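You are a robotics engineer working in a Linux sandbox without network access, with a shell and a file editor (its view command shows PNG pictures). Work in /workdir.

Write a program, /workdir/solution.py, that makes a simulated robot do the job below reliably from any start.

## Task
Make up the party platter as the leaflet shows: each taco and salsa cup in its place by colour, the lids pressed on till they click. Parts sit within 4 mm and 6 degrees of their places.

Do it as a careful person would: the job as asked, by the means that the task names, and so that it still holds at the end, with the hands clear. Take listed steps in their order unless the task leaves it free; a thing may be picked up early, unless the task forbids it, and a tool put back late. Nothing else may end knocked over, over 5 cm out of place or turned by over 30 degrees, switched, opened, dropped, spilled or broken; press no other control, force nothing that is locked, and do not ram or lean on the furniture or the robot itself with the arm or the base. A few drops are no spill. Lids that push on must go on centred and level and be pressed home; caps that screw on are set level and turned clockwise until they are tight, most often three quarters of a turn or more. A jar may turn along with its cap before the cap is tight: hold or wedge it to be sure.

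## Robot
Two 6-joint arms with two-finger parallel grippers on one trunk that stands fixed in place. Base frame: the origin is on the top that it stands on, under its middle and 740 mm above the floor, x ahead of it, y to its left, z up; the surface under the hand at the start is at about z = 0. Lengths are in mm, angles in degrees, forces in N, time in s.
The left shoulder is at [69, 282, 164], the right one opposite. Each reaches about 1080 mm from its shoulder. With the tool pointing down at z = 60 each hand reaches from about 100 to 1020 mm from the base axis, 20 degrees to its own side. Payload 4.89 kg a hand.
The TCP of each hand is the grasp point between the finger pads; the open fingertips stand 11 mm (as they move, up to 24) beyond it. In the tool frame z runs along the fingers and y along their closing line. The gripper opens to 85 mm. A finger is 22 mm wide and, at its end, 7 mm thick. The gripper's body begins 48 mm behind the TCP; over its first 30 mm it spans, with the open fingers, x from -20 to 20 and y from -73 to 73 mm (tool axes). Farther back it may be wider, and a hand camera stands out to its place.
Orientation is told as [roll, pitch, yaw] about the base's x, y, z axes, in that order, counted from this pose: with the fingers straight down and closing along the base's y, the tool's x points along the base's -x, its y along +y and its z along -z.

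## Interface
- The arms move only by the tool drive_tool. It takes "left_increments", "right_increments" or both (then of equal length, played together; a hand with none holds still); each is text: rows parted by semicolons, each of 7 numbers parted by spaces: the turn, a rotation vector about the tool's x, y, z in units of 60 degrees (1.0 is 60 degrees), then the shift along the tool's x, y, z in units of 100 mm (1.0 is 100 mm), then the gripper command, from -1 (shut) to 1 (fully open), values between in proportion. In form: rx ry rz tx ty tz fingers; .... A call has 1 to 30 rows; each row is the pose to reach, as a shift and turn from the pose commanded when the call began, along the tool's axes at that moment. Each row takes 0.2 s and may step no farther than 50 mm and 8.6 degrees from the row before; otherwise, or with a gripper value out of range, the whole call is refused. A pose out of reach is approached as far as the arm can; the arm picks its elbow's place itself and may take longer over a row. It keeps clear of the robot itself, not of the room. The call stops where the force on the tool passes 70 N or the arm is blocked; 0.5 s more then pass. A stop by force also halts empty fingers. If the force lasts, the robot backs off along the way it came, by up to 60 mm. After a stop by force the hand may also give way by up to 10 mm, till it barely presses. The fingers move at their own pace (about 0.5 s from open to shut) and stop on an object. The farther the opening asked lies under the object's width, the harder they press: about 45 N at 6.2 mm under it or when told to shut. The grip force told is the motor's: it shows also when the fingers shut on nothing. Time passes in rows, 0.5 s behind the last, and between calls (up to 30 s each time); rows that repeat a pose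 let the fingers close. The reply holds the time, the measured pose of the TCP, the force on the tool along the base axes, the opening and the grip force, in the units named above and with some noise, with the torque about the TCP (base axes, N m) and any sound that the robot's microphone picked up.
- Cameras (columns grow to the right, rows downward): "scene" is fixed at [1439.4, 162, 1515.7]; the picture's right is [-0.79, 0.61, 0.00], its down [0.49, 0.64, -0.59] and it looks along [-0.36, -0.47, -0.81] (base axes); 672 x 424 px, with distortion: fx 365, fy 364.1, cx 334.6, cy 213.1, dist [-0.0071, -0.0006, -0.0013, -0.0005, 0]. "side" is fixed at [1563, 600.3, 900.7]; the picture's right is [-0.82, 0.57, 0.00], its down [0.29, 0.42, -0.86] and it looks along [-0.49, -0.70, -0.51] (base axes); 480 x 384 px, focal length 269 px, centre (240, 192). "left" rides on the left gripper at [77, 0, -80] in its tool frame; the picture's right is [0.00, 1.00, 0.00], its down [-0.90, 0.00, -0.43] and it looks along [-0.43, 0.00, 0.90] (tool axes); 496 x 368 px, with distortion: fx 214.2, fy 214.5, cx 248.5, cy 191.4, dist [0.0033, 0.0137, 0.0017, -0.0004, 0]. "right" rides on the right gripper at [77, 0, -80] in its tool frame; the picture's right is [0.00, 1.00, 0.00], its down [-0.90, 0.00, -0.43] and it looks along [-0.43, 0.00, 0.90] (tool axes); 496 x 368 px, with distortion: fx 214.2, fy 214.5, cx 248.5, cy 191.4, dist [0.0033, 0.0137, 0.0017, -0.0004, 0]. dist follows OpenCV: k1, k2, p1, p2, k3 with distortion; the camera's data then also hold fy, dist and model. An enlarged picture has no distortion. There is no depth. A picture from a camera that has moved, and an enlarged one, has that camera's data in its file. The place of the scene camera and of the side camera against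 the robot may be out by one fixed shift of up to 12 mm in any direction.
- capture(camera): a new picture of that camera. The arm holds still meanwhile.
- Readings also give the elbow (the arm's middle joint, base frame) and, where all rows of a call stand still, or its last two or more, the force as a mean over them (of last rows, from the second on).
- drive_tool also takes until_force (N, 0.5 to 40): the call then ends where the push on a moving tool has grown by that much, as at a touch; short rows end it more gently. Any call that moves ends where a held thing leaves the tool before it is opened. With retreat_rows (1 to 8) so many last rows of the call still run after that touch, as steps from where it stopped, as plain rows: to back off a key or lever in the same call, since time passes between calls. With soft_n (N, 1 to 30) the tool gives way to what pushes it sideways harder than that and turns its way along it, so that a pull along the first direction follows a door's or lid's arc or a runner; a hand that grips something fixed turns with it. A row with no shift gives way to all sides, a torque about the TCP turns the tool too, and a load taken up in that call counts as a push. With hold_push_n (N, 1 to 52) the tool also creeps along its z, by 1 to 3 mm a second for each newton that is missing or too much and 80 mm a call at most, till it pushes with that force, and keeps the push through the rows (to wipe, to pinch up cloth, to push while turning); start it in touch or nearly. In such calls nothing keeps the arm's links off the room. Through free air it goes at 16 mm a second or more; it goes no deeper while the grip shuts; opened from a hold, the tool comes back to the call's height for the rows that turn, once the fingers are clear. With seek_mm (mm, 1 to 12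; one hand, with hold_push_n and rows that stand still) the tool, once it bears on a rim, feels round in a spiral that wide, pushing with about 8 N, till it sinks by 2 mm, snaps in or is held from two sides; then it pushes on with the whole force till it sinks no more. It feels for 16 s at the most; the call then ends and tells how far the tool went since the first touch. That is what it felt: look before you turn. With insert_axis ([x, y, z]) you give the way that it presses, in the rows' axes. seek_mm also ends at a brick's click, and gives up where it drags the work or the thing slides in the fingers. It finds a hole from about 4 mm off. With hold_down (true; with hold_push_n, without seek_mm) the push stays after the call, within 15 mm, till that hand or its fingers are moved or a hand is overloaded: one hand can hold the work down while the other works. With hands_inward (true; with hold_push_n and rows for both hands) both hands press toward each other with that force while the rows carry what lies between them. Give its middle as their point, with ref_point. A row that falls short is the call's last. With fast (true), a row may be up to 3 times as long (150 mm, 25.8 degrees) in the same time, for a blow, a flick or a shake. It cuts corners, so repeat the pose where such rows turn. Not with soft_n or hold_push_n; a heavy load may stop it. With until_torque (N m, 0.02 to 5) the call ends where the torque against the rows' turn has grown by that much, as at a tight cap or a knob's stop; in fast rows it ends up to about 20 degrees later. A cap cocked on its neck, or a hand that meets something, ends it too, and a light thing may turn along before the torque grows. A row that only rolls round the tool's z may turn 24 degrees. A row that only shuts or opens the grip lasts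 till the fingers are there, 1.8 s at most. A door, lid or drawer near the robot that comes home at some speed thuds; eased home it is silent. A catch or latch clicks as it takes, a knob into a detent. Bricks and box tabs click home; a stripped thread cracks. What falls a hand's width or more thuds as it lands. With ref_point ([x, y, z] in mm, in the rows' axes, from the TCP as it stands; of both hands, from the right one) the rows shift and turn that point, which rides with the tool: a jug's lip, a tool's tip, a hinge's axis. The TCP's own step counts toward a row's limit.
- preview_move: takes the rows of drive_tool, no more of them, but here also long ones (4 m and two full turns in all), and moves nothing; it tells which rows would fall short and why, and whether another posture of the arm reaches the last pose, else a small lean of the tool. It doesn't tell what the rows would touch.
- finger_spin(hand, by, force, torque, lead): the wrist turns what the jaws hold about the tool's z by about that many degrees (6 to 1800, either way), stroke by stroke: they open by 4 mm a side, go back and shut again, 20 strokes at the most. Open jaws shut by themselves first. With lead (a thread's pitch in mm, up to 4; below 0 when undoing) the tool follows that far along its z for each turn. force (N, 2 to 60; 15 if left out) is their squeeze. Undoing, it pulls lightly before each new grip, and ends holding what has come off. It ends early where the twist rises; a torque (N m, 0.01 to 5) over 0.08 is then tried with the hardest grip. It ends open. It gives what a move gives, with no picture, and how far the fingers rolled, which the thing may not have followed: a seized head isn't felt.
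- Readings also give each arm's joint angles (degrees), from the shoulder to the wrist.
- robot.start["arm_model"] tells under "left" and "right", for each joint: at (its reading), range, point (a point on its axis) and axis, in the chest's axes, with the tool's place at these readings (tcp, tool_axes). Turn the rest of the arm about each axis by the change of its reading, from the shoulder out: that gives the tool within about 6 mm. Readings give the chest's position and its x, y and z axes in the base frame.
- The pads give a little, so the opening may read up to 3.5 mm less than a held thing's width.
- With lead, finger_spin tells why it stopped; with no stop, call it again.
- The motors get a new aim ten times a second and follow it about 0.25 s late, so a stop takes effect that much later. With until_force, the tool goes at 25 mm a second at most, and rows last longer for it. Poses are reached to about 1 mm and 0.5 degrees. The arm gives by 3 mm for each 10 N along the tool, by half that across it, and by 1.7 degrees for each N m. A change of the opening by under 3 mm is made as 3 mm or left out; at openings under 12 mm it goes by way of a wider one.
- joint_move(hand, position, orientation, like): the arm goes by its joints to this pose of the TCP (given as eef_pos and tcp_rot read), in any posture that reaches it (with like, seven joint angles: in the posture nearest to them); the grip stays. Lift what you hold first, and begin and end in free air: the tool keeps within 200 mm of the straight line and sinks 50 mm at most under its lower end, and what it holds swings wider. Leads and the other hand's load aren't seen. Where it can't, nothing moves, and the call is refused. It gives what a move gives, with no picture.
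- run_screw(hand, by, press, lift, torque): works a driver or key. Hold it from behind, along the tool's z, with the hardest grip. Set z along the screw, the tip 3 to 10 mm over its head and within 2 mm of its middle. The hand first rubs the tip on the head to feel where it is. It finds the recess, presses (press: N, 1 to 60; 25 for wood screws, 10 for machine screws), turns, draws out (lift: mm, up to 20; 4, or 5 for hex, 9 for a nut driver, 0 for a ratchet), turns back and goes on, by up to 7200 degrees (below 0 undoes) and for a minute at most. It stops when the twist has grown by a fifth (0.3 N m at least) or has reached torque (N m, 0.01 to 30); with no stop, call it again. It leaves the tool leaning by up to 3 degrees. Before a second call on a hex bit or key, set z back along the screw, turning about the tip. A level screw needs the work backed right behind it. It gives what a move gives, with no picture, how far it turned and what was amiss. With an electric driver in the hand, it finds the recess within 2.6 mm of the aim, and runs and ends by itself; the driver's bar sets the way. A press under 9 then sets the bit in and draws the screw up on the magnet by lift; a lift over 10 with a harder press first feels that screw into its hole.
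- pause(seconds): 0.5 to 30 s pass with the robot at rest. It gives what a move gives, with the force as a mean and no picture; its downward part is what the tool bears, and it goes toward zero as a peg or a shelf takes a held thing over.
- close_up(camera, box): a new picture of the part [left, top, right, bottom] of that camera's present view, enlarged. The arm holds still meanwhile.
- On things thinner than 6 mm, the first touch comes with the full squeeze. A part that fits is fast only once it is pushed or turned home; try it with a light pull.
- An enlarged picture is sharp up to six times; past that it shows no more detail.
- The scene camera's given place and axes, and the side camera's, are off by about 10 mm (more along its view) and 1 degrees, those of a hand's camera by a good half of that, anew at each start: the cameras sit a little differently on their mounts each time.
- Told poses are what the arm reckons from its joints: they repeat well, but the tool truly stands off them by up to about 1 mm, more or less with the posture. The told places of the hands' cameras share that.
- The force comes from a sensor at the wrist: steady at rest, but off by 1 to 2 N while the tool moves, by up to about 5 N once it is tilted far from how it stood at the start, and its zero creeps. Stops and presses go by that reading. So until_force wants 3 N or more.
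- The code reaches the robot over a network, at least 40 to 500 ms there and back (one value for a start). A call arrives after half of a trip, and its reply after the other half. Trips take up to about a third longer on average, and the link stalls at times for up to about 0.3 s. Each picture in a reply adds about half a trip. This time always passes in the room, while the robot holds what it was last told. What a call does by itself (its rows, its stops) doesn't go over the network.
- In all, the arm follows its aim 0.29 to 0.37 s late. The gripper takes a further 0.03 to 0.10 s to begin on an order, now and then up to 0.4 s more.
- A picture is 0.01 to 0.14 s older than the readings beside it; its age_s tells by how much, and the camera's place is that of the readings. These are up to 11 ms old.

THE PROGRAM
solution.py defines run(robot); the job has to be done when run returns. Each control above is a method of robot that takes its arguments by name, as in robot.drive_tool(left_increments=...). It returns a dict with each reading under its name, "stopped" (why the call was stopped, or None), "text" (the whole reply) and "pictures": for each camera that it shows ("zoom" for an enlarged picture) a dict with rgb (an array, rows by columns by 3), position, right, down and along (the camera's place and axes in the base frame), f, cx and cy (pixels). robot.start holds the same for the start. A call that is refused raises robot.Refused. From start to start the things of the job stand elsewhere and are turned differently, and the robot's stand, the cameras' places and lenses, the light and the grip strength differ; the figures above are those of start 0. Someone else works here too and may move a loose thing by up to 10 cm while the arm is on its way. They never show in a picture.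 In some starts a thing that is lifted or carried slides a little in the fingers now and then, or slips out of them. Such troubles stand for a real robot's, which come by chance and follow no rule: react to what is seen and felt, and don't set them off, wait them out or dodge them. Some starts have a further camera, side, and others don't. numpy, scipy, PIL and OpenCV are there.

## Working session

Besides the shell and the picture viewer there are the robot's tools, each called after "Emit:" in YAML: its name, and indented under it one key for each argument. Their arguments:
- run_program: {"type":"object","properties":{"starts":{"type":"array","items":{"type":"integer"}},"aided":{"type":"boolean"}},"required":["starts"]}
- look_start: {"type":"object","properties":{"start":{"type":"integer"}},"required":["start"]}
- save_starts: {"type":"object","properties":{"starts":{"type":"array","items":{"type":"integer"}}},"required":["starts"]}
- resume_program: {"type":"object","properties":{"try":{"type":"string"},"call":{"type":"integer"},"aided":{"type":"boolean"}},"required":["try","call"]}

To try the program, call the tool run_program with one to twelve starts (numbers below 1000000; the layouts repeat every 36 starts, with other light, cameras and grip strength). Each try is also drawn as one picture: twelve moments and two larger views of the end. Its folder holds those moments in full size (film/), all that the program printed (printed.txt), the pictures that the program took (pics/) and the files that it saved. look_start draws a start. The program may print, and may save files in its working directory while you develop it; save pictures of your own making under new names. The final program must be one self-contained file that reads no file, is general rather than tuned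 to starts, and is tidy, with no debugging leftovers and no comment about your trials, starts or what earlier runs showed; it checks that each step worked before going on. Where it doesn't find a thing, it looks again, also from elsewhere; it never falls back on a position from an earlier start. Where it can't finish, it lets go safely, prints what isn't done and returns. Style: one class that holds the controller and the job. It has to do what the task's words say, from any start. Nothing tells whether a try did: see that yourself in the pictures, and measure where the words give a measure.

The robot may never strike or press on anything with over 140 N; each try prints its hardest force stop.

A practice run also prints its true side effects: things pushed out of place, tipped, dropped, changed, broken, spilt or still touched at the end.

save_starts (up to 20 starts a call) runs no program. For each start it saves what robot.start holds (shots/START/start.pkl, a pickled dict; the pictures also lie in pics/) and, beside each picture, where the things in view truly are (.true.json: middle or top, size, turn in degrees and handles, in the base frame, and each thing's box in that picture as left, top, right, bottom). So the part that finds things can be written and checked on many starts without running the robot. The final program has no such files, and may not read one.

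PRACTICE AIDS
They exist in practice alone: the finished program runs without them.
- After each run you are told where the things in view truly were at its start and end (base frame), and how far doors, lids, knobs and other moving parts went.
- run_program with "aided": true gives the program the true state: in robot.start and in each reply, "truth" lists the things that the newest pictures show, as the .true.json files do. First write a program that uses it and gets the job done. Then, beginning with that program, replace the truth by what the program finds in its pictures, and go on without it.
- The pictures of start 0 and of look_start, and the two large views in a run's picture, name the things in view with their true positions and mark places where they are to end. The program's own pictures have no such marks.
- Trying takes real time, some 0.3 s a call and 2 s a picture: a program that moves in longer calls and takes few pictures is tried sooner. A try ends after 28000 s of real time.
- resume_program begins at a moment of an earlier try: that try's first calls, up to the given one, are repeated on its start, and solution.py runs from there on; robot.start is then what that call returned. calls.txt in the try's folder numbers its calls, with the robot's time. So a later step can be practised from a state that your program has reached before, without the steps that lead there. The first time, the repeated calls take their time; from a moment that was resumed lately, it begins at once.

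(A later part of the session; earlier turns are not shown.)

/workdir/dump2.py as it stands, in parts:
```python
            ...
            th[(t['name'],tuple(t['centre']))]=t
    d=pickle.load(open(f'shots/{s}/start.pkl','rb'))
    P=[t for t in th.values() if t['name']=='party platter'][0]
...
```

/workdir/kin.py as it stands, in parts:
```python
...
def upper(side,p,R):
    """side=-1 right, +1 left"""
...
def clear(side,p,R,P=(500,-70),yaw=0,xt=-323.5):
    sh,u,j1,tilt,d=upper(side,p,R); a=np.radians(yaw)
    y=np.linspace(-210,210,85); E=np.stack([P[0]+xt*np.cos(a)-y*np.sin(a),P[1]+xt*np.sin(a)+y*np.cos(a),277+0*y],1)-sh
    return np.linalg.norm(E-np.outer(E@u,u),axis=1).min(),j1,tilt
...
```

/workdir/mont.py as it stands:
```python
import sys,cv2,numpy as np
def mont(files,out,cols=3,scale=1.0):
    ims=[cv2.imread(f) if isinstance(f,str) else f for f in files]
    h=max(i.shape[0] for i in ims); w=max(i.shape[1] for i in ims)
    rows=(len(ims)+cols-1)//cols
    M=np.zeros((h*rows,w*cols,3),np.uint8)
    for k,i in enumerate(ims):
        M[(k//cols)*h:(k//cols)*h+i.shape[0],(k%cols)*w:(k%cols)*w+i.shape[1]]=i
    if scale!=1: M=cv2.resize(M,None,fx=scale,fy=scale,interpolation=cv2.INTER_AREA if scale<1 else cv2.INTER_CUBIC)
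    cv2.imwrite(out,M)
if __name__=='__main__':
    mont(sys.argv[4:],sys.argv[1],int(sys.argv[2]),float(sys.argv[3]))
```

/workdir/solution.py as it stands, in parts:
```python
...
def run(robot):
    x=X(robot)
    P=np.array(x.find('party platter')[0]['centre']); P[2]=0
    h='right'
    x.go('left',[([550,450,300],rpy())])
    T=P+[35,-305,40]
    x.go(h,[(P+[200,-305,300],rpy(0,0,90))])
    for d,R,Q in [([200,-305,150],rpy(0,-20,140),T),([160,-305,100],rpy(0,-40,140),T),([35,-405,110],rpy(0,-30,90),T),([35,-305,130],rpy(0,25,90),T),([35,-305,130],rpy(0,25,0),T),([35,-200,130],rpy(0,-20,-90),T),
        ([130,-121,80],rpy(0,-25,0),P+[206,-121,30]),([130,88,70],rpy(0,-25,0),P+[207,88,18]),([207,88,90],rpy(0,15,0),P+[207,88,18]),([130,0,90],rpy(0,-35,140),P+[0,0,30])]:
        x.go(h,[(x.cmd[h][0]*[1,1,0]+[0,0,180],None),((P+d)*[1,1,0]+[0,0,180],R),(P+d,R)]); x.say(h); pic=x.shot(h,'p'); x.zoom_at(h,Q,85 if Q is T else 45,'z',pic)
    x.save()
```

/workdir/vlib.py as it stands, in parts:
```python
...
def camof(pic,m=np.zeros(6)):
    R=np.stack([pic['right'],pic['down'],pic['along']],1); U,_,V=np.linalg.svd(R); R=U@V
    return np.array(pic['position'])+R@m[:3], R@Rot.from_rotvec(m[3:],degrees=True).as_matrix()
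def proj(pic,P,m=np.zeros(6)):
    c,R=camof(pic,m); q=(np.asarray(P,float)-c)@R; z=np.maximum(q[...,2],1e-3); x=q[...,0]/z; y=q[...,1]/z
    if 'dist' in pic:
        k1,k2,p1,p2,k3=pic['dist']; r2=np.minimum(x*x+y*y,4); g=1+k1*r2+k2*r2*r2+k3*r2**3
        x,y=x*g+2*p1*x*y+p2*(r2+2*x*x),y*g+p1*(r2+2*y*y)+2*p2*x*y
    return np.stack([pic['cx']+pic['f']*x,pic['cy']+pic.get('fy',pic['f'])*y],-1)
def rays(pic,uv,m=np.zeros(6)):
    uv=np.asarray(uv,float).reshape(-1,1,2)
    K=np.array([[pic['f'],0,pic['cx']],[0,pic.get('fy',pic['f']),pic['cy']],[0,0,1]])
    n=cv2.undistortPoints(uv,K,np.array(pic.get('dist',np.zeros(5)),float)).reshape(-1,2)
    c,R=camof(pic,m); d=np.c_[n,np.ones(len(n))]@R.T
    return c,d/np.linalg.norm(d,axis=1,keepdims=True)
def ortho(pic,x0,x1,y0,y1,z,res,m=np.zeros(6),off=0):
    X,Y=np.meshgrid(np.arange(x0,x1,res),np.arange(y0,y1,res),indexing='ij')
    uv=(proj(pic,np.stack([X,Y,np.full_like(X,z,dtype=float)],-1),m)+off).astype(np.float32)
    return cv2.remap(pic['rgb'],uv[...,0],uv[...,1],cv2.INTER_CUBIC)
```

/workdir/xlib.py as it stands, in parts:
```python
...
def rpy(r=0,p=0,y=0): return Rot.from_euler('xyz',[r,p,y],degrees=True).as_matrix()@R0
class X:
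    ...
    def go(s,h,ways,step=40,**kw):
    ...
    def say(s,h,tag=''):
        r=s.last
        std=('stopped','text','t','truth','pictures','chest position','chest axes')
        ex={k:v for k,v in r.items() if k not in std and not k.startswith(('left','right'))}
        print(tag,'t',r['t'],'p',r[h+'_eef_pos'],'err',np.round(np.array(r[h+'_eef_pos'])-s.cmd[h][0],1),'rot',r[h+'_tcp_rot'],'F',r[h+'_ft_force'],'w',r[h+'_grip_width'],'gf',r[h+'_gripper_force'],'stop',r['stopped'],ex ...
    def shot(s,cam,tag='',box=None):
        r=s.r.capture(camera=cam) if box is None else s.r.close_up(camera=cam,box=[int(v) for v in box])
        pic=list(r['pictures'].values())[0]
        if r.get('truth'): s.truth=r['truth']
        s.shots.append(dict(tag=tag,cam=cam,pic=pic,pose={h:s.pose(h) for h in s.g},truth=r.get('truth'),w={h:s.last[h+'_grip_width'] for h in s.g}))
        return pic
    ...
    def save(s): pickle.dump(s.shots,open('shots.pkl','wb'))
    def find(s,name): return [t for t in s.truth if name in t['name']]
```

```bash
cd /workdir
cat > geo.py <<'E'
from vlib import *
from scipy.optimize import least_squares
from scipy.ndimage import map_coordinates, gaussian_filter
S=[s for s in pickle.load(open('runs/006_start25/shots.pkl','rb')) if s['tag']=='p'][:13]
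m0=np.load('m25.npy')
g0=dict(px=500,py=-70,yaw=0,lz=16.5,tx=20.5,tw=26,th=9,tp=60,cx=101.5,cw=25,ch=6.5,cp=100,rx=66,rp=100,rz=30,ro=28,ri=24,ox=115,oy=190,oz=22,h0=-95,h1=5,hz=18,az=62,sy=13,sz=54)
free=[k for k in g0 if k not in('px','py','yaw')]
def model(g):
    Q=[];N=[];T=[];lab=[]
    def add(p,t,n,l): Q.append(p);T.append(t);N.append(n);lab.append(l)
    def rect(x,y,a,b,z,l):
        for s in (-1,1):
            for f in np.linspace(-.8,.8,7): add([x+s*a,y+f*b,z],[0,1,0],[s,0,0],l)
            for f in (-.5,0,.5): add([x+f*a,y+s*b,z],[1,0,0],[0,s,0],l)
    for i in range(6): rect(g['tx'],(i-2.5)*g['tp'],g['th'],g['tw'],g['lz'],'t')
    for i in (-1,0,1):
        rect(g['cx'],i*g['cp'],g['ch'],g['cw'],g['lz'],'c')
        for a in np.linspace(0,2*np.pi,24,endpoint=False):
            c,s=np.cos(a),np.sin(a)
            add([g['rx']+g['ro']*c,i*g['rp']+g['ro']*s,g['rz']],[-s,c,0],[c,s,0],'ro')
            add([g['rx']+g['ri']*c,i*g['rp']+g['ri']*s,g['rz']],[-s,c,0],[-c,-s,0],'ri')
    for s in (-1,1):
        for f in np.linspace(-.95,.95,20): add([s*g['ox'],f*g['oy'],g['oz']],[0,1,0],[-s,0,0],'o')
        for f in np.linspace(.2,.95,8): add([f*g['ox'],s*g['oy'],g['oz']],[1,0,0],[0,-s,0],'o')
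    for i in range(6):
        for f in (-5,0,5):
            add([g['h0'],(i-2.5)*60+f,g['hz']],[0,1,0],[-1,0,0],'h'); add([g['h1'],(i-2.5)*60+f,g['hz']],[0,1,0],[1,0,0],'h')
    for i in range(1,6):
        for f in (-80,-60,-40,-20):
            add([f,(i-3)*60,g['az']],[1,0,0],[0,1,0],'a')
            for s in (-1,1): add([f,(i-3)*60+s*g['sy'],g['sz']],[1,0,0],[0,1,0],'a')
    a=np.radians(g['yaw']); R=Rot.from_rotvec([0,0,a]).as_matrix()
    return np.array(Q)@R.T+[g['px'],g['py'],0],np.array(T)@R.T,np.array(N)@R.T,np.array(lab)
free=list(g0); free.remove('tp')
x=np.r_[m0,[g0[k] for k in free]]
def G(x): g=dict(g0); g.update(zip(free,x[6:])); return g
for rng in (4,3,2,1.5,1.5):
    obs=[]; Q,T,N,lab=model(G(x))
    for s in S:
        pic=s['pic']; V=gaussian_filter(np.sqrt(pic['rgb'].max(2).astype(float))*0+pic['rgb'].max(2).astype(float),0.6)
        uv=proj(pic,Q,x[:6]); t=proj(pic,Q+T*.1,x[:6])-uv; n=np.c_[t[:,1],-t[:,0]]; n/=np.linalg.norm(n,axis=1,keepdims=True)+1e-12
        n*=np.sign(((proj(pic,Q+N*.1,x[:6])-uv)*n).sum(1))[:,None]
        ts=np.arange(-rng,rng+.01,.125); p=uv[:,None]+ts[None,:,None]*n[:,None]
        f=lambda p:map_coordinates(V,[p[...,1],p[...,0]],order=3,mode='nearest')
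        d=f(p-.5*n[:,None])-f(p+.5*n[:,None]); d[lab=='a']=abs(d[lab=='a'])
        k=d.argmax(1); ok=(k>0)&(k<len(ts)-1)&(d.max(1)>6)&(uv[:,0]>5)&(uv[:,0]<490)&(uv[:,1]>5)&(uv[:,1]<235)
        c=camof(pic,x[:6])[0]; ok&=(lab!='o')|(((c-Q)*N).sum(1)>0)
        obs.append((np.where(ok)[0],(uv+ts[k][:,None]*n)[ok],n[ok]))
    def res(x):
        Q=model(G(x))[0]
        return np.concatenate([((proj(s['pic'],Q[i],x[:6])-p)*n).sum(1) for s,(i,p,n) in zip(S,obs)])
    r=least_squares(lambda x:np.r_[res(x),(x[6]-500)*0.01],x,loss='cauchy',f_scale=.4,max_nfev=15); x=r.x
    print(len(r.fun),np.median(abs(r.fun)))
print(np.round(x[:6],2),{k:round(float(v),2) for k,v in G(x).items()})
np.save('m25b.npy',x[:6])
E
python3 geo.py
```

```text
4214 0.18798595528636353
4193 0.1628481300150652
4217 0.13161102673382682
4189 0.1285246370483312
4186 0.12666712972897037
[ 6.54  6.46  5.45 -0.18 -0.12 -0.31] {'px': 499.49, 'py': -70.59, 'yaw': -0.06, 'lz': 18.66, 'tx': 20.92, 'tw': 26.03, 'th': 9.02, 'tp': 60.0, 'cx': 101.88, 'cw': 25.03, 'ch': 6.55, 'cp': 99.9, 'rx': 63.82, 'rp': 99.91, 'rz': 31.86, 'ro': 27.76, 'ri': 23.78, 'ox': 115.09, 'oy': 190.08, 'oz': 23.65, 'h0': -93.14, 'h1': 7.07, 'hz': 20.3, 'az': 61.45, 'sy': 12.84, 'sz': 55.4}
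```

```bash
cd /workdir
cat > tg.py <<'E'
from vlib import *
from scipy.optimize import least_squares
from mont import mont
m=np.load('m25b.npy')
S=[s for s in pickle.load(open('runs/008_start25/shots.pkl','rb')) if s['tag']=='z']
# tomatoes by triangulation
def tom(pic):
    im=pic['rgb'].astype(float); r,g,b=im[...,0],im[...,1],im[...,2]
    M=((r>120)&(g<0.45*r)&(b>0.55*g)).astype(np.uint8); M=cv2.morphologyEx(M,cv2.MORPH_CLOSE,np.ones((9,9),np.uint8))
    n,l,st,c=cv2.connectedComponentsWithStats(M); return c[1:][st[1:,4]>100]
T=[(S[i]['pic'],tom(S[i]['pic'])) for i in (2,3,4,5)]
c,r=rays(*T[2],m)
for d in r:
    best=None
    for z in np.arange(30,80,.25):
        P=c+d*(z-c[2])/d[2]; e=sum(min(15,np.linalg.norm(t-proj(p,P,m),axis=1).min())**2 for p,t in T)
        if best is None or e<best[0]: best=(e,P)
    P=best[1]
    r_=least_squares(lambda P:np.concatenate([(t-proj(p,P,m))[np.linalg.norm(t-proj(p,P,m),axis=1).argmin()] for p,t in T]),P,loss='cauchy',f_scale=3)
    print(np.round(r_.x-[534.5,-375.6,14],1),np.round(r_.fun,0))
import sys
H,B,W,L,h0=map(float,sys.argv[1:6])
ims=[]
for i in (0,1,2,3,4,5):
    pic=S[i]['pic']; im=cv2.resize(pic['rgb'][:,:,::-1],None,fx=1.3,fy=1.3)
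    a=np.linspace(0,np.pi,25); z=h0+(H-h0)*np.sin(a); s=L*np.cos(a); w=B+(W-B)*z/H
    for sg in (-1,1):
        for p in (proj(pic,np.c_[534.5+sg*w,-375.6+s,14+z],m)+.5)*1.3-.5: cv2.circle(im,tuple(int(round(v)) for v in p),2,(255,0,0),-1)
    ims.append(im)
mont(ims,'v/c.png',3)
E
python3 tg.py 57 9 20 65 5
```

```text
[-6.1 10.2 54.6] [-27.   3.   1.  -2.   0.  -1.   1.  -1.]
[  0.2 -29.9  49.4] [  1.  -0.   0.  -0.   0.   2. -23. -49.]
[  2.9 -10.5  53.2] [  1.   0.   1.  -1.   1.   2. -30. -31.]
[ 3.6 30.5 49. ] [ 0. -1.  2. -0.  1.  0.  2.  1.]
```

View /workdir/v/c.png

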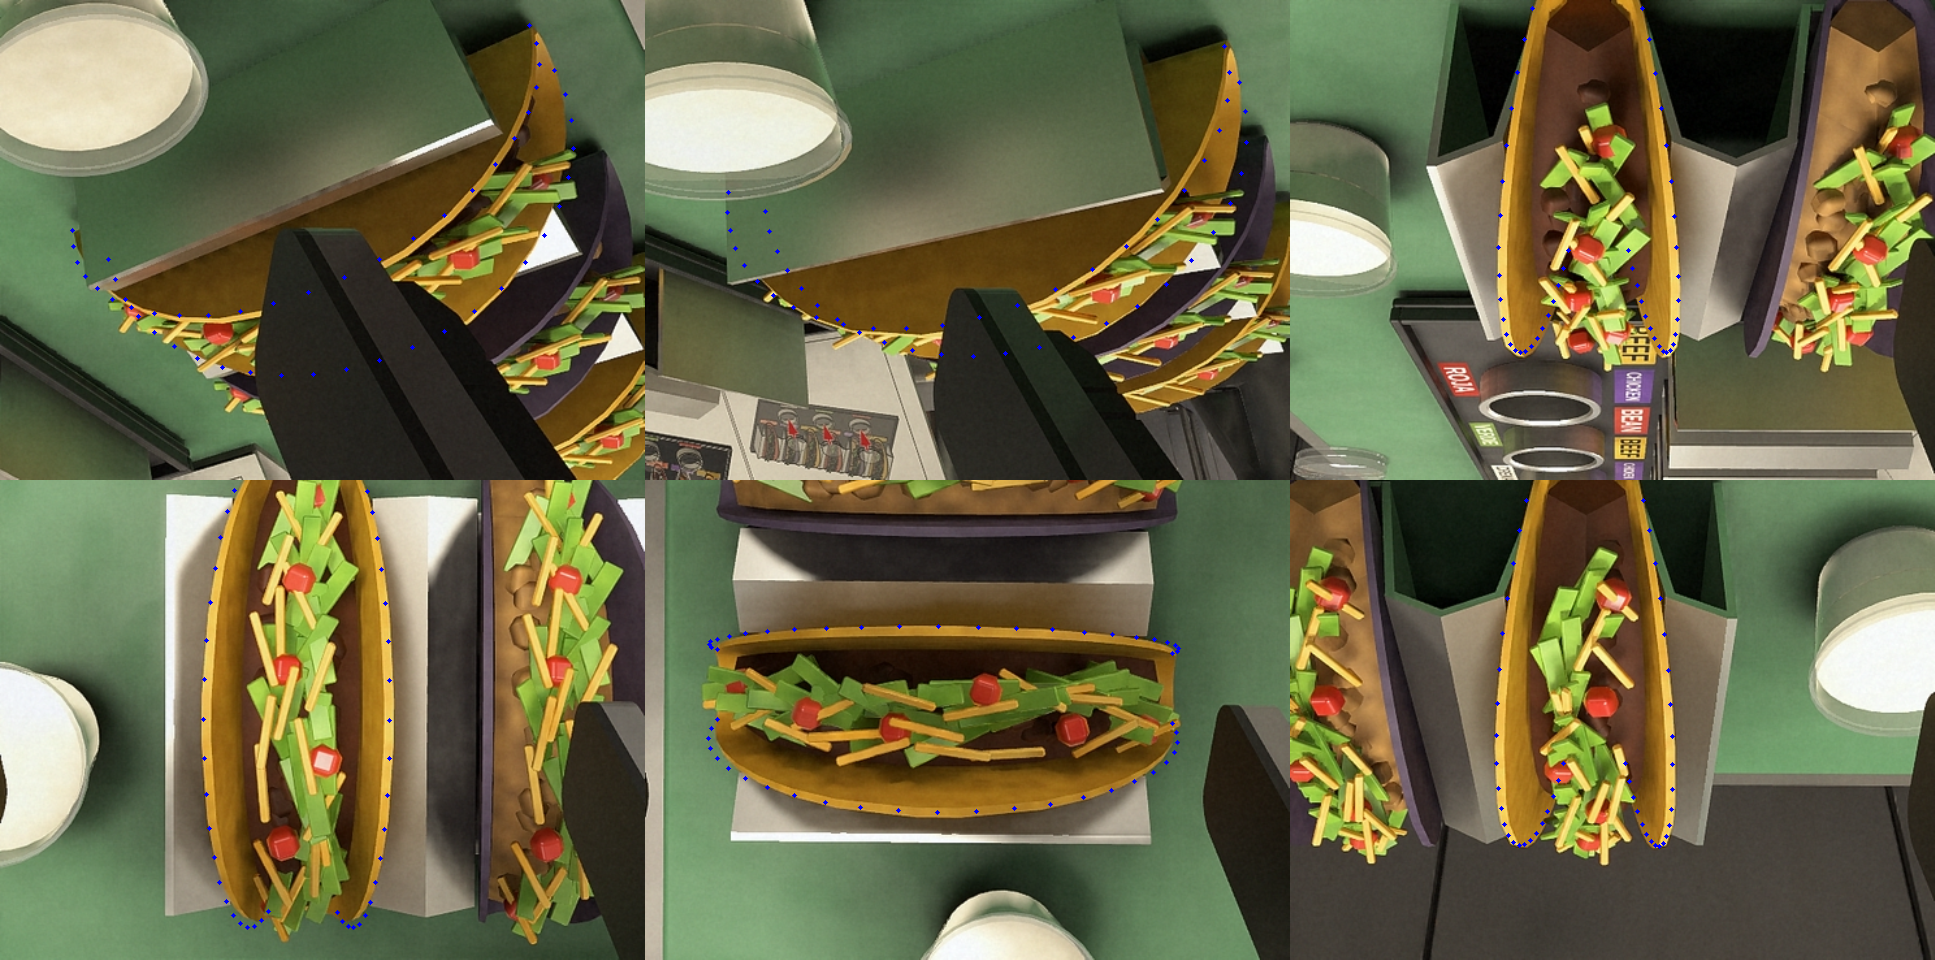

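```bash
cd /workdir
cat > e1.py <<'E'
def tip(w): return 11+np.sqrt(57.15**2-(w/2-5)**2)-43.1
def run(robot):
    x=X(robot)
    P=np.array(x.find('party platter')[0]['centre']); P[2]=0
    x.go('left',[([550,450,300],rpy())])
    def show(name,p):
        t=min(x.find(name),key=lambda t:np.linalg.norm(np.array(t['centre'][:2])-p[:2])); print('   TRUE',t['name'],t['centre'],t['yaw'],t.get('tilt'))
    h='right'
    for w in (85,58,40,0):
        x.go(h,[(P+[165,-30,50],rpy(),w),(None,None)])
        x.go(h,[(P+[165,-30,12+tip(w)+4],rpy(),w)])
        x.go(h,[(P+[165,-30,12+tip(w)-4],rpy(),w,1)],until_force=3); x.say(h,f'touch {w} expect {12+tip(w):.1f}')
    x.go(h,[(P+[165,-30,150],rpy(),52)])
    for h,src,slot,sq in [('right',[35,-305],-150,38.5),('right',[-25,-305],-90,36.5),('right',[-85,-305],30,34),('left',[-25,305],-30,30),('left',[35,305],90,38.5),('left',[-85,305],150,0)]:
        if h=='left' and slot==-30: x.go('right',[([560,-330,250],rpy())])
        S=P+[*src,0]; D=P+[-43,slot,0]; z=58+tip(40)
        x.go(h,[(S+[0,0,160],rpy(0,0,90),52),(S+[0,0,z+25],None)]); 
        x.go(h,[(S+[0,0,z],None,52,10),(None,None)]); x.say(h,'down'); x.shot(h,'pre')
        x.go(h,[(None,None,sq)]+[(None,None)]*2); x.say(h,f'grip {sq}')
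        x.go(h,[(S+[0,0,z+70],None,None,20)]); x.say(h,'lift'); x.shot(h,'held'); show('taco',S)
        x.go(h,[(D+[0,0,z+76],rpy())]); x.shot(h,'held'); show('taco',D)
        x.go(h,[(D+[0,0,z+16],None,None,20)]);x.say(h,'low')
        x.go(h,[(D+[0,0,z+4],None,None,2)],until_force=3); x.say(h,'set')
        x.go(h,[(None,None,50),(None,None),(D+[0,0,160],None,None,20)]); x.shot(h,'after'); show('taco',D)
    x.go('left',[([550,450,300],rpy())])
    x.save()
E
cat xlib.py e1.py > solution.py
```

```text
(no output)
```

Emit:
run_program:
  starts: [25]
  aided: true

```text
start 25: the program ran to its end; ended at 144 s after 88 calls; force stops 1, the hardest at 70 N; side effects: platter taco1 broken; platter taco2 broken; platter taco5 broken; pressed on pack with the arm or base; picture: runs/009_start25/film.png
truly, at the start (base frame, mm): party platter middle [500.0, -70.0, 37.0], turned 90.0 degrees; yellow taco middle [415.0, -375.0, 43.0], turned 180.0 degrees; purple taco middle [535.0, 235.0, 43.0], turned 180.0 degrees; red taco middle [415.0, 235.0, 43.0], turned 180.0 degrees; yellow taco middle [535.0, -375.0, 43.0], turned 180.0 degrees; purple taco middle [475.0, -375.0, 43.0], turned 180.0 degrees; red taco middle [475.0, 235.0, 43.0], turned 180.0 degrees; red salsa cup middle [709.0, -400.0, 29.0], turned -36.0 degrees; green salsa cup middle [706.0, -191.0, 29.0], turned 153.0 degrees; white salsa cup middle [615.0, -358.0, 29.0], turned 88.0 degrees; cup lid middle [707.0, 18.0, 18.0], turned 70.0 degrees; cup lid middle [660.0, 175.0, 18.0], turned 90.0 degrees; cup lid middle [700.0, 278.0, 18.0], turned 62.0 degrees; taco rail middle [475.0, 235.0, 34.0], turned 180.0 degrees; green prep board middle [440.0, -70.0, 6.0],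 turned 90.0 degrees; loose red shirt middle [378.0, 497.0, 44.0], its own corners (two of the hem, then the upper outer ends) [[473.0, 507.0, 5.0], [368.0, 478.0, 2.0], [458.0, 627.0, 12.0], [448.0, 438.0, 1.0]], the middle of its top edge [267.0, 530.0, 5.0], 12% lying open
truly, at the end (base frame, mm): party platter middle [500.0, -70.0, 37.0], turned 90.0 degrees; yellow taco middle [457.0, -39.0, 50.0], turned 90.0 degrees; purple taco middle [468.0, 46.0, 78.0], turned -90.0 degrees; red taco middle [459.0, 81.0, 50.0], turned 90.0 degrees; yellow taco middle [458.0, -220.0, 50.0], turned 90.0 degrees; purple taco middle [458.0, -160.0, 50.0], turned 90.0 degrees; red taco middle [468.0, 13.0, 64.0], turned 90.0 degrees; red salsa cup middle [709.0, -400.0, 29.0], turned -36.0 degrees; green salsa cup middle [706.0, -191.0, 29.0], turned 154.0 degrees; white salsa cup middle [615.0, -358.0, 29.0], turned 88.0 degrees; cup lid middle [707.0, 18.0, 18.0], turned 70.0 degrees; cup lid middle [660.0, 175.0, 18.0], turned 90.0 degrees; cup lid middle [700.0, 278.0, 18.0], turned 62.0 degrees; taco rail middle [475.0, -375.0, 34.0], turned 180.0 degrees; loose red shirt middle [378.0, 497.0, 44.0], its own corners (two of the hem, then the upper outer ends) [[473.0, 507.0, 5.0], [368.0, 478.0, 2.0], [458.0, 627.0, 12.0], [448.0, 438.0, 1.0]], the middle of its top edge [267.0, 530.0, 5.0], 12% lying open; taco rail middle [475.0, 235.0, 34.0], turned 180.0 degrees
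of base, trunk or arm so far': '91 N', 'stops so far': 7, 'stopped in row 3 (left hand)': 'the arm was blocked (upper arm on something outside); the commanded pose is now the measured one'}
   TRUE red taco [466.0, 22.0, 50.0] 90.0 1
down t 126.8 p [415.2, 235.0, 80.5] err [ 0.2  0.  -0.5] rot [0.0, 0.2, 89.7] F [-0.7, -0.1, 0.6] w 53.2 gf 0.0 stop None {'hardest press of base, trunk or arm so far': '91 N', 'stops so far': 8}
grip 0 t 128.9 p [415.7, 235.0, 81.6] err [0.7 0.  0.6] rot [-0.1, 0.2, 89.7] F [-0.5, 0.8, 2.6] w 34.1 gf 32.5 stop None {'hardest press of base, trunk or arm so far': '91 N', 'stops so far': 8}
lift t 130.7 p [414.9, 235.0, 150.8] err [-0.1  0.  -0.2] rot [0.0, 0.2, 89.7] F [0.0, 0.0, -1.6] w 33.7 gf 32.0 stop None {'hardest press of base, trunk or arm so far': '91 N', 'stops so far': 8}
   TRUE red taco [415.0, 235.0, 112.0] 180.0 1
SHORT [457.          80.         157.04637341] t: 135.1
left_eef_pos: [457.7, 83.0, 159.3]
left_tcp_rot: [1.2, -0.4, -0.1]
left_ft_force: [-1.5, 11.5, 5.6]
left_moment: [0.58, 0.01, 0.18]
left_grip_width: 31.7
left_gripper_force: 32.1
left_joint a
   TRUE red taco [457.0, 87.0, 120.0] 90.0 8
low t 137.3 p [459.5, 81.2, 116.3] err [0. 0. 0.] rot [0.0, -0.6, -0.3] F [-2.4, 3.8, 4.2] w 29.3 gf 30.3 stop stopped in row 4 (left hand): the force on the tool passed its limit at 70 N (the readings are from after the stop); the commanded pose is now the measured one {'hardest press of base, trunk or arm so far': '91 N', 'stops so far': '9, the hardest at 70 N', 'stopped in row 4 (left hand)': 'the force on the tool passed its limit at 70 N (the readings are from after the stop); the commanded pose is now the measured one'}
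set t 138.6 p [459.7, 81.6, 116.7] err [0. 0. 0.] rot [0.1, -0.7, -0.4] F [-0.8, 2.5, 1.6] w 29.3 gf 30.1 stop stopped in row 2 (left hand): the force on the tool changed by as much as was asked; the commanded pose now lies on the row's line, as far along as the tool got {'hardest press of base, trunk or arm so far': '91 N', 'stops so far': '9, the hardest at 70 N', 'stopped in row 2 (left hand)': "the force on the tool changed by as much as was asked; the commanded pose now lies on the row's line, as far along as the tool got"}
   TRUE red taco [459.0, 81.0, 50.0] 90.0 16
SHORT [550. 450. 300.] t: 144.2
left_eef_pos: [547.1, 450.9, 298.1]
left_tcp_rot: [-0.3, 0.3, 0.5]
left_ft_force: [-1.0, 0.1, -0.2]
left_moment: [-0.01, -0.14, -0.02]
left_grip_width: 49.9
left_gripper_force: 0.1
left_joint
```

```bash
cd /workdir; R=$(ls -d runs/* | tail -1); sed 's/rot \[[^]]*\]//; s/stop None//' $R/printed.txt | head -42
```

```text
touch 85 expect 23.0 t 7.7 p [665.3, -99.6, 22.5] err [0. 0. 0.]  F [0.0, 0.3, 0.9] w 85.1 gf 0.2 stop stopped in row 8 (right hand): the force on the tool changed by as much as was asked; the commanded pose now lies on the row's line, as far along as the tool got {'stopped in row 8 (right hand)': "the force on the tool changed by as much as was asked; the commanded pose now lies on the row's line, as far along as the tool got"}
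touch 58 expect 31.8 t 12.4 p [664.8, -100.1, 31.3] err [0. 0. 0.]  F [-0.2, 0.0, 0.8] w 58.3 gf 0.0 stop stopped in row 7 (right hand): the force on the tool changed by as much as was asked; the commanded pose now lies on the row's line, as far along as the tool got {'stopped in row 7 (right hand)': "the force on the tool changed by as much as was asked; the commanded pose now lies on the row's line, as far along as the tool got"}
touch 40 expect 35.0 t 16.9 p [664.5, -100.2, 34.3] err [0. 0. 0.]  F [-0.3, 0.0, 1.1] w 40.5 gf 0.1 stop stopped in row 7 (right hand): the force on the tool changed by as much as was asked; the commanded pose now lies on the row's line, as far along as the tool got {'stopped in row 7 (right hand)': "the force on the tool changed by as much as was asked; the commanded pose now lies on the row's line, as far along as the tool got"}
touch 0 expect 36.8 t 21.6 p [665.0, -100.0, 35.7] err [0. 0. 0.]  F [0.0, 0.5, 0.8] w 0.0 gf 27.1 stop stopped in row 8 (right hand): the force on the tool changed by as much as was asked; the commanded pose now lies on the row's line, as far along as the tool got {'stopped in row 8 (right hand)': "the force on the tool changed by as much as was asked; the commanded pose now lies on the row's line, as far along as the tool got"}
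down t 28.6 p [535.3, -375.2, 81.0] err [ 0.3 -0.2 -0. ]  F [-0.1, 0.4, 0.5] w 52.8 gf 0.1  
grip 38.5 t 30.9 p [535.2, -375.2, 81.1] err [ 0.2 -0.2  0.1]  F [-0.2, 0.2, 0.5] w 39.6 gf 1.9  
lift t 32.6 p [535.1, -375.3, 151.2] err [ 0.1 -0.3  0.2]  F [-0.2, 0.2, -1.3] w 39.6 gf 1.9  
   TRUE yellow taco [535.0, -375.0, 113.0] 180.0 0
   TRUE yellow taco [458.0, -220.0, 119.0] 90.0 1
low t 38.2 p [457.3, -220.3, 97.0] err [ 0.3 -0.3 -0. ]  F [-0.2, 0.1, 0.1] w 39.6 gf 2.2  
set t 40.3 p [457.0, -220.2, 87.8] err [0. 0. 0.]  F [-0.2, 0.8, 0.0] w 39.6 gf 1.9 stop stopped in row 6 (right hand): the force on the tool changed by as much as was asked; the commanded pose now lies on the row's line, as far along as the tool got {'stopped in row 6 (right hand)': "the force on the tool changed by as much as was asked; the commanded pose now lies on the row's line, as far along as the tool got"}
   TRUE yellow taco [457.0, -220.0, 50.0] 90.0 0
down t 48.5 p [475.2, -374.9, 81.2] err [0.2 0.1 0.2]  F [0.1, -0.1, 0.6] w 53.2 gf 0.1  
grip 36.5 t 50.5 p [475.1, -374.9, 81.6] err [0.1 0.1 0.6]  F [-0.2, 0.1, 1.8] w 38.7 gf 7.1  
lift t 52.3 p [475.0, -375.1, 151.8] err [ 0.  -0.1  0.8]  F [-0.1, 0.1, -0.6] w 38.7 gf 7.0  
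   TRUE purple taco [475.0, -375.0, 113.0] 180.0 1
   TRUE purple taco [458.0, -160.0, 118.0] 90.0 0
low t 58.1 p [457.8, -160.1, 96.9] err [ 0.8 -0.1 -0.1]  F [-0.1, -0.2, 0.1] w 38.7 gf 7.1  
set t 60.4 p [457.6, -159.7, 88.6] err [0. 0. 0.]  F [-0.2, 0.2, 0.7] w 38.7 gf 6.6 stop stopped in row 6 (right hand): the force on the tool changed by as much as was asked; the commanded pose now lies on the row's line, as far along as the tool got {'stopped in row 6 (right hand)': "the force on the tool changed by as much as was asked; the commanded pose now lies on the row's line, as far along as the tool got"}
   TRUE purple taco [458.0, -160.0, 50.0] 90.0 0
down t 68.4 p [415.0, -375.1, 81.6] err [ 0.  -0.1  0.6]  F [-0.1, 0.3, 0.9] w 53.2 gf 0.1  
grip 34 t 70.5 p [415.0, -375.1, 82.1] err [ 0.  -0.1  1.1]  F [-0.1, 0.4, 2.4] w 38.1 gf 12.2  
lift t 72.2 p [414.6, -375.1, 151.2] err [-0.4 -0.1  0.2]  F [-0.2, 0.3, -1.2] w 38.1 gf 11.6  
   TRUE yellow taco [415.0, -375.0, 112.0] -180.0 1
   TRUE yellow taco [457.0, -40.0, 117.0] 90.0 0
low t 78.0 p [456.4, -40.7, 96.8] err [-0.6 -0.7 -0.2]  F [-0.4, 0.2, -0.2] w 38.1 gf 11.5  
set t 80.1 p [456.7, -40.3, 89.1] err [0. 0. 0.]  F [0.1, 0.6, 0.4] w 38.1 gf 11.6 stop stopped in row 6 (right hand): the force on the tool changed by as much as was asked; the commanded pose now lies on the row's line, as far along as the tool got {'stopped in row 6 (right hand)': "the force on the tool changed by as much as was asked; the commanded pose now lies on the row's line, as far along as the tool got"}
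   TRUE yellow taco [457.0, -40.0, 50.0] 90.0 0
down t 90.8 p [474.6, 235.2, 81.0] err [-0.4  0.2 -0. ]  F [0.0, -0.1, 0.3] w 52.4 gf 0.0  
grip 30 t 93.5 p [474.7, 235.3, 81.7] err [-0.3  0.3  0.7]  F [-0.5, 0.0, 2.8] w 36.7 gf 21.3  
lift t 95.2 p [474.8, 234.9, 151.5] err [-0.2 -0.1  0.5]  F [0.1, 0.4, -1.1] w 36.7 gf 20.5  
   TRUE red taco [475.0, 235.0, 112.0] 180.0 0
   TRUE yellow taco [457.0, -40.0, 50.0] 90.0 0
low t 100.4 p [467.0, 34.7, 154.1] err [0. 0. 0.]  F [-0.2, 0.2, -0.8] w 36.7 gf 20.7 stop stopped in row 2 (left hand): the arm was blocked (upper arm on something outside); the commanded pose is now the measured one {'the left upper arm leant on something, up to 69 N': '', 'hardest press of base, trunk or arm so far': '91 N', 'stops so far': 2, 'stopped in row 2 (left hand)': 'the arm was blocked (upper arm on something outside); the commanded pose is now the measured one'}
set t 101.7 p [467.8, 34.7, 153.5] err [0. 0. 0.]  F [-0.1, 0.2, -1.0] w 36.7 gf 20.9 stop stopped in row 3 (left hand): the arm was blocked (upper arm on something outside); the commanded pose is now the measured one {'the left upper arm leant on something, up to 82 N': '', 'hardest press of base, trunk or arm so far': '91 N', 'stops so far': 3, 'stopped in row 3 (left hand)': 'the arm was blocked (upper arm on something outside); the commanded pose is now the measured one'}
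   TRUE purple taco [458.0, -160.0, 50.0] 90.0 0
down t 108.3 p [535.0, 234.1, 81.5] err [ 0.  -0.9  0.5]  F [-0.4, 0.0, 0.2] w 52.8 gf 0.0  {'hardest press of base, trunk or arm so far': '91 N', 'stops so far': 4}
grip 38.5 t 110.5 p [534.9, 234.1, 81.7] err [-0.1 -0.9  0.7]  F [-0.7, 0.4, 0.4] w 39.6 gf 1.8  {'hardest press of base, trunk or arm so far': '91 N', 'stops so far': 4}
lift t 112.2 p [534.4, 234.4, 151.7] err [-0.6 -0.6  0.7]  F [-0.6, 0.0, -1.6] w 39.6 gf 2.3  {'hardest press of base, trunk or arm so far': '91 N', 'stops so far': 4}
   TRUE purple taco [535.0, 235.0, 112.0] -180.0 0
   TRUE red taco [466.0, 21.0, 50.0] 90.0 0
low t 117.6 p [464.0, 35.2, 150.7] err [0. 0. 0.]  F [-0.8, 0.1, -0.8] w 39.6 gf 2.0 stop stopped in row 2 (left hand): the arm was blocked (upper arm on something outside); the commanded pose is now the measured one {'the left upper arm leant on something, up to 75 N': '', 'hardest press of base, trunk or arm so far': '91 N', 'stops so far': 6, 'stopped in row 2 (left hand)': 'the arm was blocked (upper arm on something outside); the commanded pose is now the measured one'}
```

```bash
cd /workdir; R=runs/009_start25; ls $R/film; grep -a -A9 SHORT $R/printed.txt | grep -a -E "SHORT|eef|rot" | head; python3 - <<'E'
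import cv2,glob
from mont import mont
F=sorted(glob.glob('runs/009_start25/film/*.png'))
a=cv2.imread(F[8]); print(a.shape,F[8])
b=cv2.imread('shots/25/pics/000_scene.png'); c=cv2.imread('shots/1/pics/000_scene.png'); d=cv2.imread('shots/25/pics/000_side.png')
f=lambda a:cv2.resize(a[:, a.shape[1]//2:],(672,848),interpolation=cv2.INTER_CUBIC)
mont([f(a),f(c),f(d)],'v/c.png',3)
E
```

```text
00_0s.png
01_12s.png
02_27s.png
03_38s.png
04_52s.png
05_67s.png
06_78s.png
07_91s.png
08_107s.png
09_119s.png
10_135s.png
11_144s.png
SHORT [457.          80.         157.04637341] t: 135.1
left_eef_pos: [457.7, 83.0, 159.3]
left_tcp_rot: [1.2, -0.4, -0.1]
low t 137.3 p [459.5, 81.2, 116.3] err [0. 0. 0.] rot [0.0, -0.6, -0.3] F [-2.4, 3.8, 4.2] w 29.3 gf 30.3 stop stopped in row 4 (left hand): the force on the tool passed its limit at 70 N (the readings are from after the stop); the commanded pose is now the measured one {'hardest press of base, trunk or arm so far': '91 N', 'stops so far': '9, the hardest at 70 N', 'stopped in row 4 (left hand)': 'the force on the tool passed its limit at 70 N (the readings are from after the stop); the commanded pose is now the measured one'}
SHORT [550. 450. 300.] t: 144.2
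left_eef_pos: [547.1, 450.9, 298.1]
left_tcp_rot: [-0.3, 0.3, 0.5]
(400, 640, 3) runs/009_start25/film/08_107s.png
```

View /workdir/v/c.png

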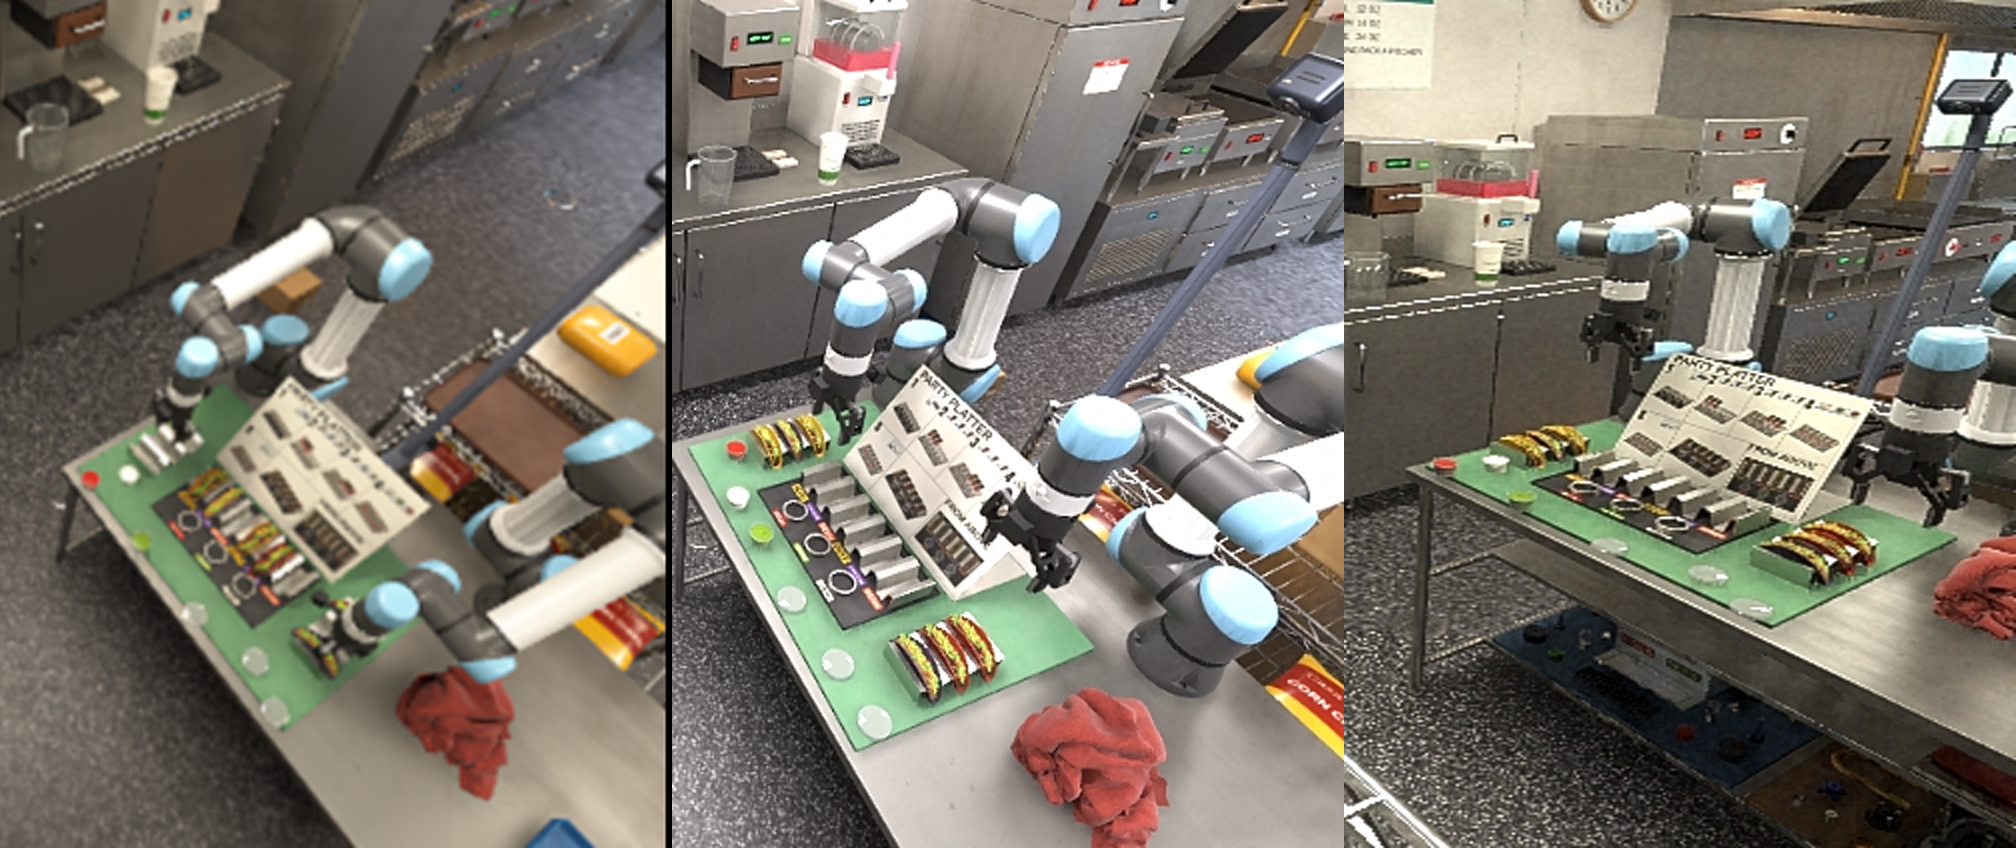

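```bash
cd /workdir
python3 - <<'E'
from vlib import *
from mont import mont
ims=[]
for s in (25,18,13,6,2,12):
    d=pickle.load(open(f'shots/{s}/start.pkl','rb')); pic=d['pictures']['scene']
    X,Y=np.meshgrid(np.arange(-400,800,2.5),np.arange(-700,700,2.5),indexing='ij')
    o=ortho(pic,-400,800,-700,700,0,2.5)[:,:,::-1].copy()
    for y in (-420,420): cv2.circle(o,(int((y+700)/2.5),int(460/2.5)),30,(0,0,255),1)
    cv2.putText(o,str(s),(5,20),0,.7,(0,255,255),2)
    ims.append(o)
mont(ims,'v/c.png',3)
from kin import *
for z in (35,80,150):
  print('z',z,'right arm clearance to leaflet / j1')
  for x in (420,480,560,620,660,700):
    print(x,' '.join('%3.0f/%2.0f'%clear(-1,(x,y,z),rpy(),xt=-283.5)[:2] if upper(-1,(x,y,z),rpy())[4]<810 else '  --  ' for y in range(-50,400,50)))
E
```

```text
z 35 right arm clearance to leaflet / j1
420 187/31 188/35 187/39 185/43 180/46 174/49 163/52 148/54 123/56
480 166/28 167/32 165/36 162/40 157/43 148/46 135/48 115/51  79/53
560 137/24 136/28 134/32 129/35 121/39 108/41  89/44  57/46   --  
620 113/22 111/26 107/29 100/33  90/36  73/39  45/41   --     --  
660  96/21  94/24  88/28  79/31  66/34  44/37   4/40   --     --  
700  78/20  74/23  67/27  56/30  38/33   7/35   --     --     --  
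z 80 right arm clearance to leaflet / j1
420 199/31 200/35 198/39 195/43 190/46 184/49 173/52 158/54 133/56
480 178/28 179/32 177/36 173/40 167/43 159/46 146/48 125/51  88/53
560 149/24 148/28 145/32 140/35 132/39 119/41 100/44  66/46   --  
620 125/22 123/26 119/29 111/33 100/36  83/39  53/41   --     --  
660 108/21 105/24  99/28  90/31  76/34  53/37   6/40   --     --  
700  89/20  85/23  78/27  66/30  47/33  13/35   --     --     --  
z 150 right arm clearance to leaflet / j1
420 213/31 213/35 211/39 207/43 202/46 195/49 184/52 169/54 141/56
480 192/28 192/32 190/36 186/40 180/43 171/46 157/48 135/51  89/53
560 163/24 162/28 159/32 153/35 144/39 131/41 110/44  67/46   --  
620 139/22 137/26 132/29 124/33 112/36  93/39  56/41   --     --  
660 121/21 118/24 112/28 102/31  86/34  59/37   --     --     --  
700 102/20  98/23  89/27  76/30  54/33   --     --     --     --  
```

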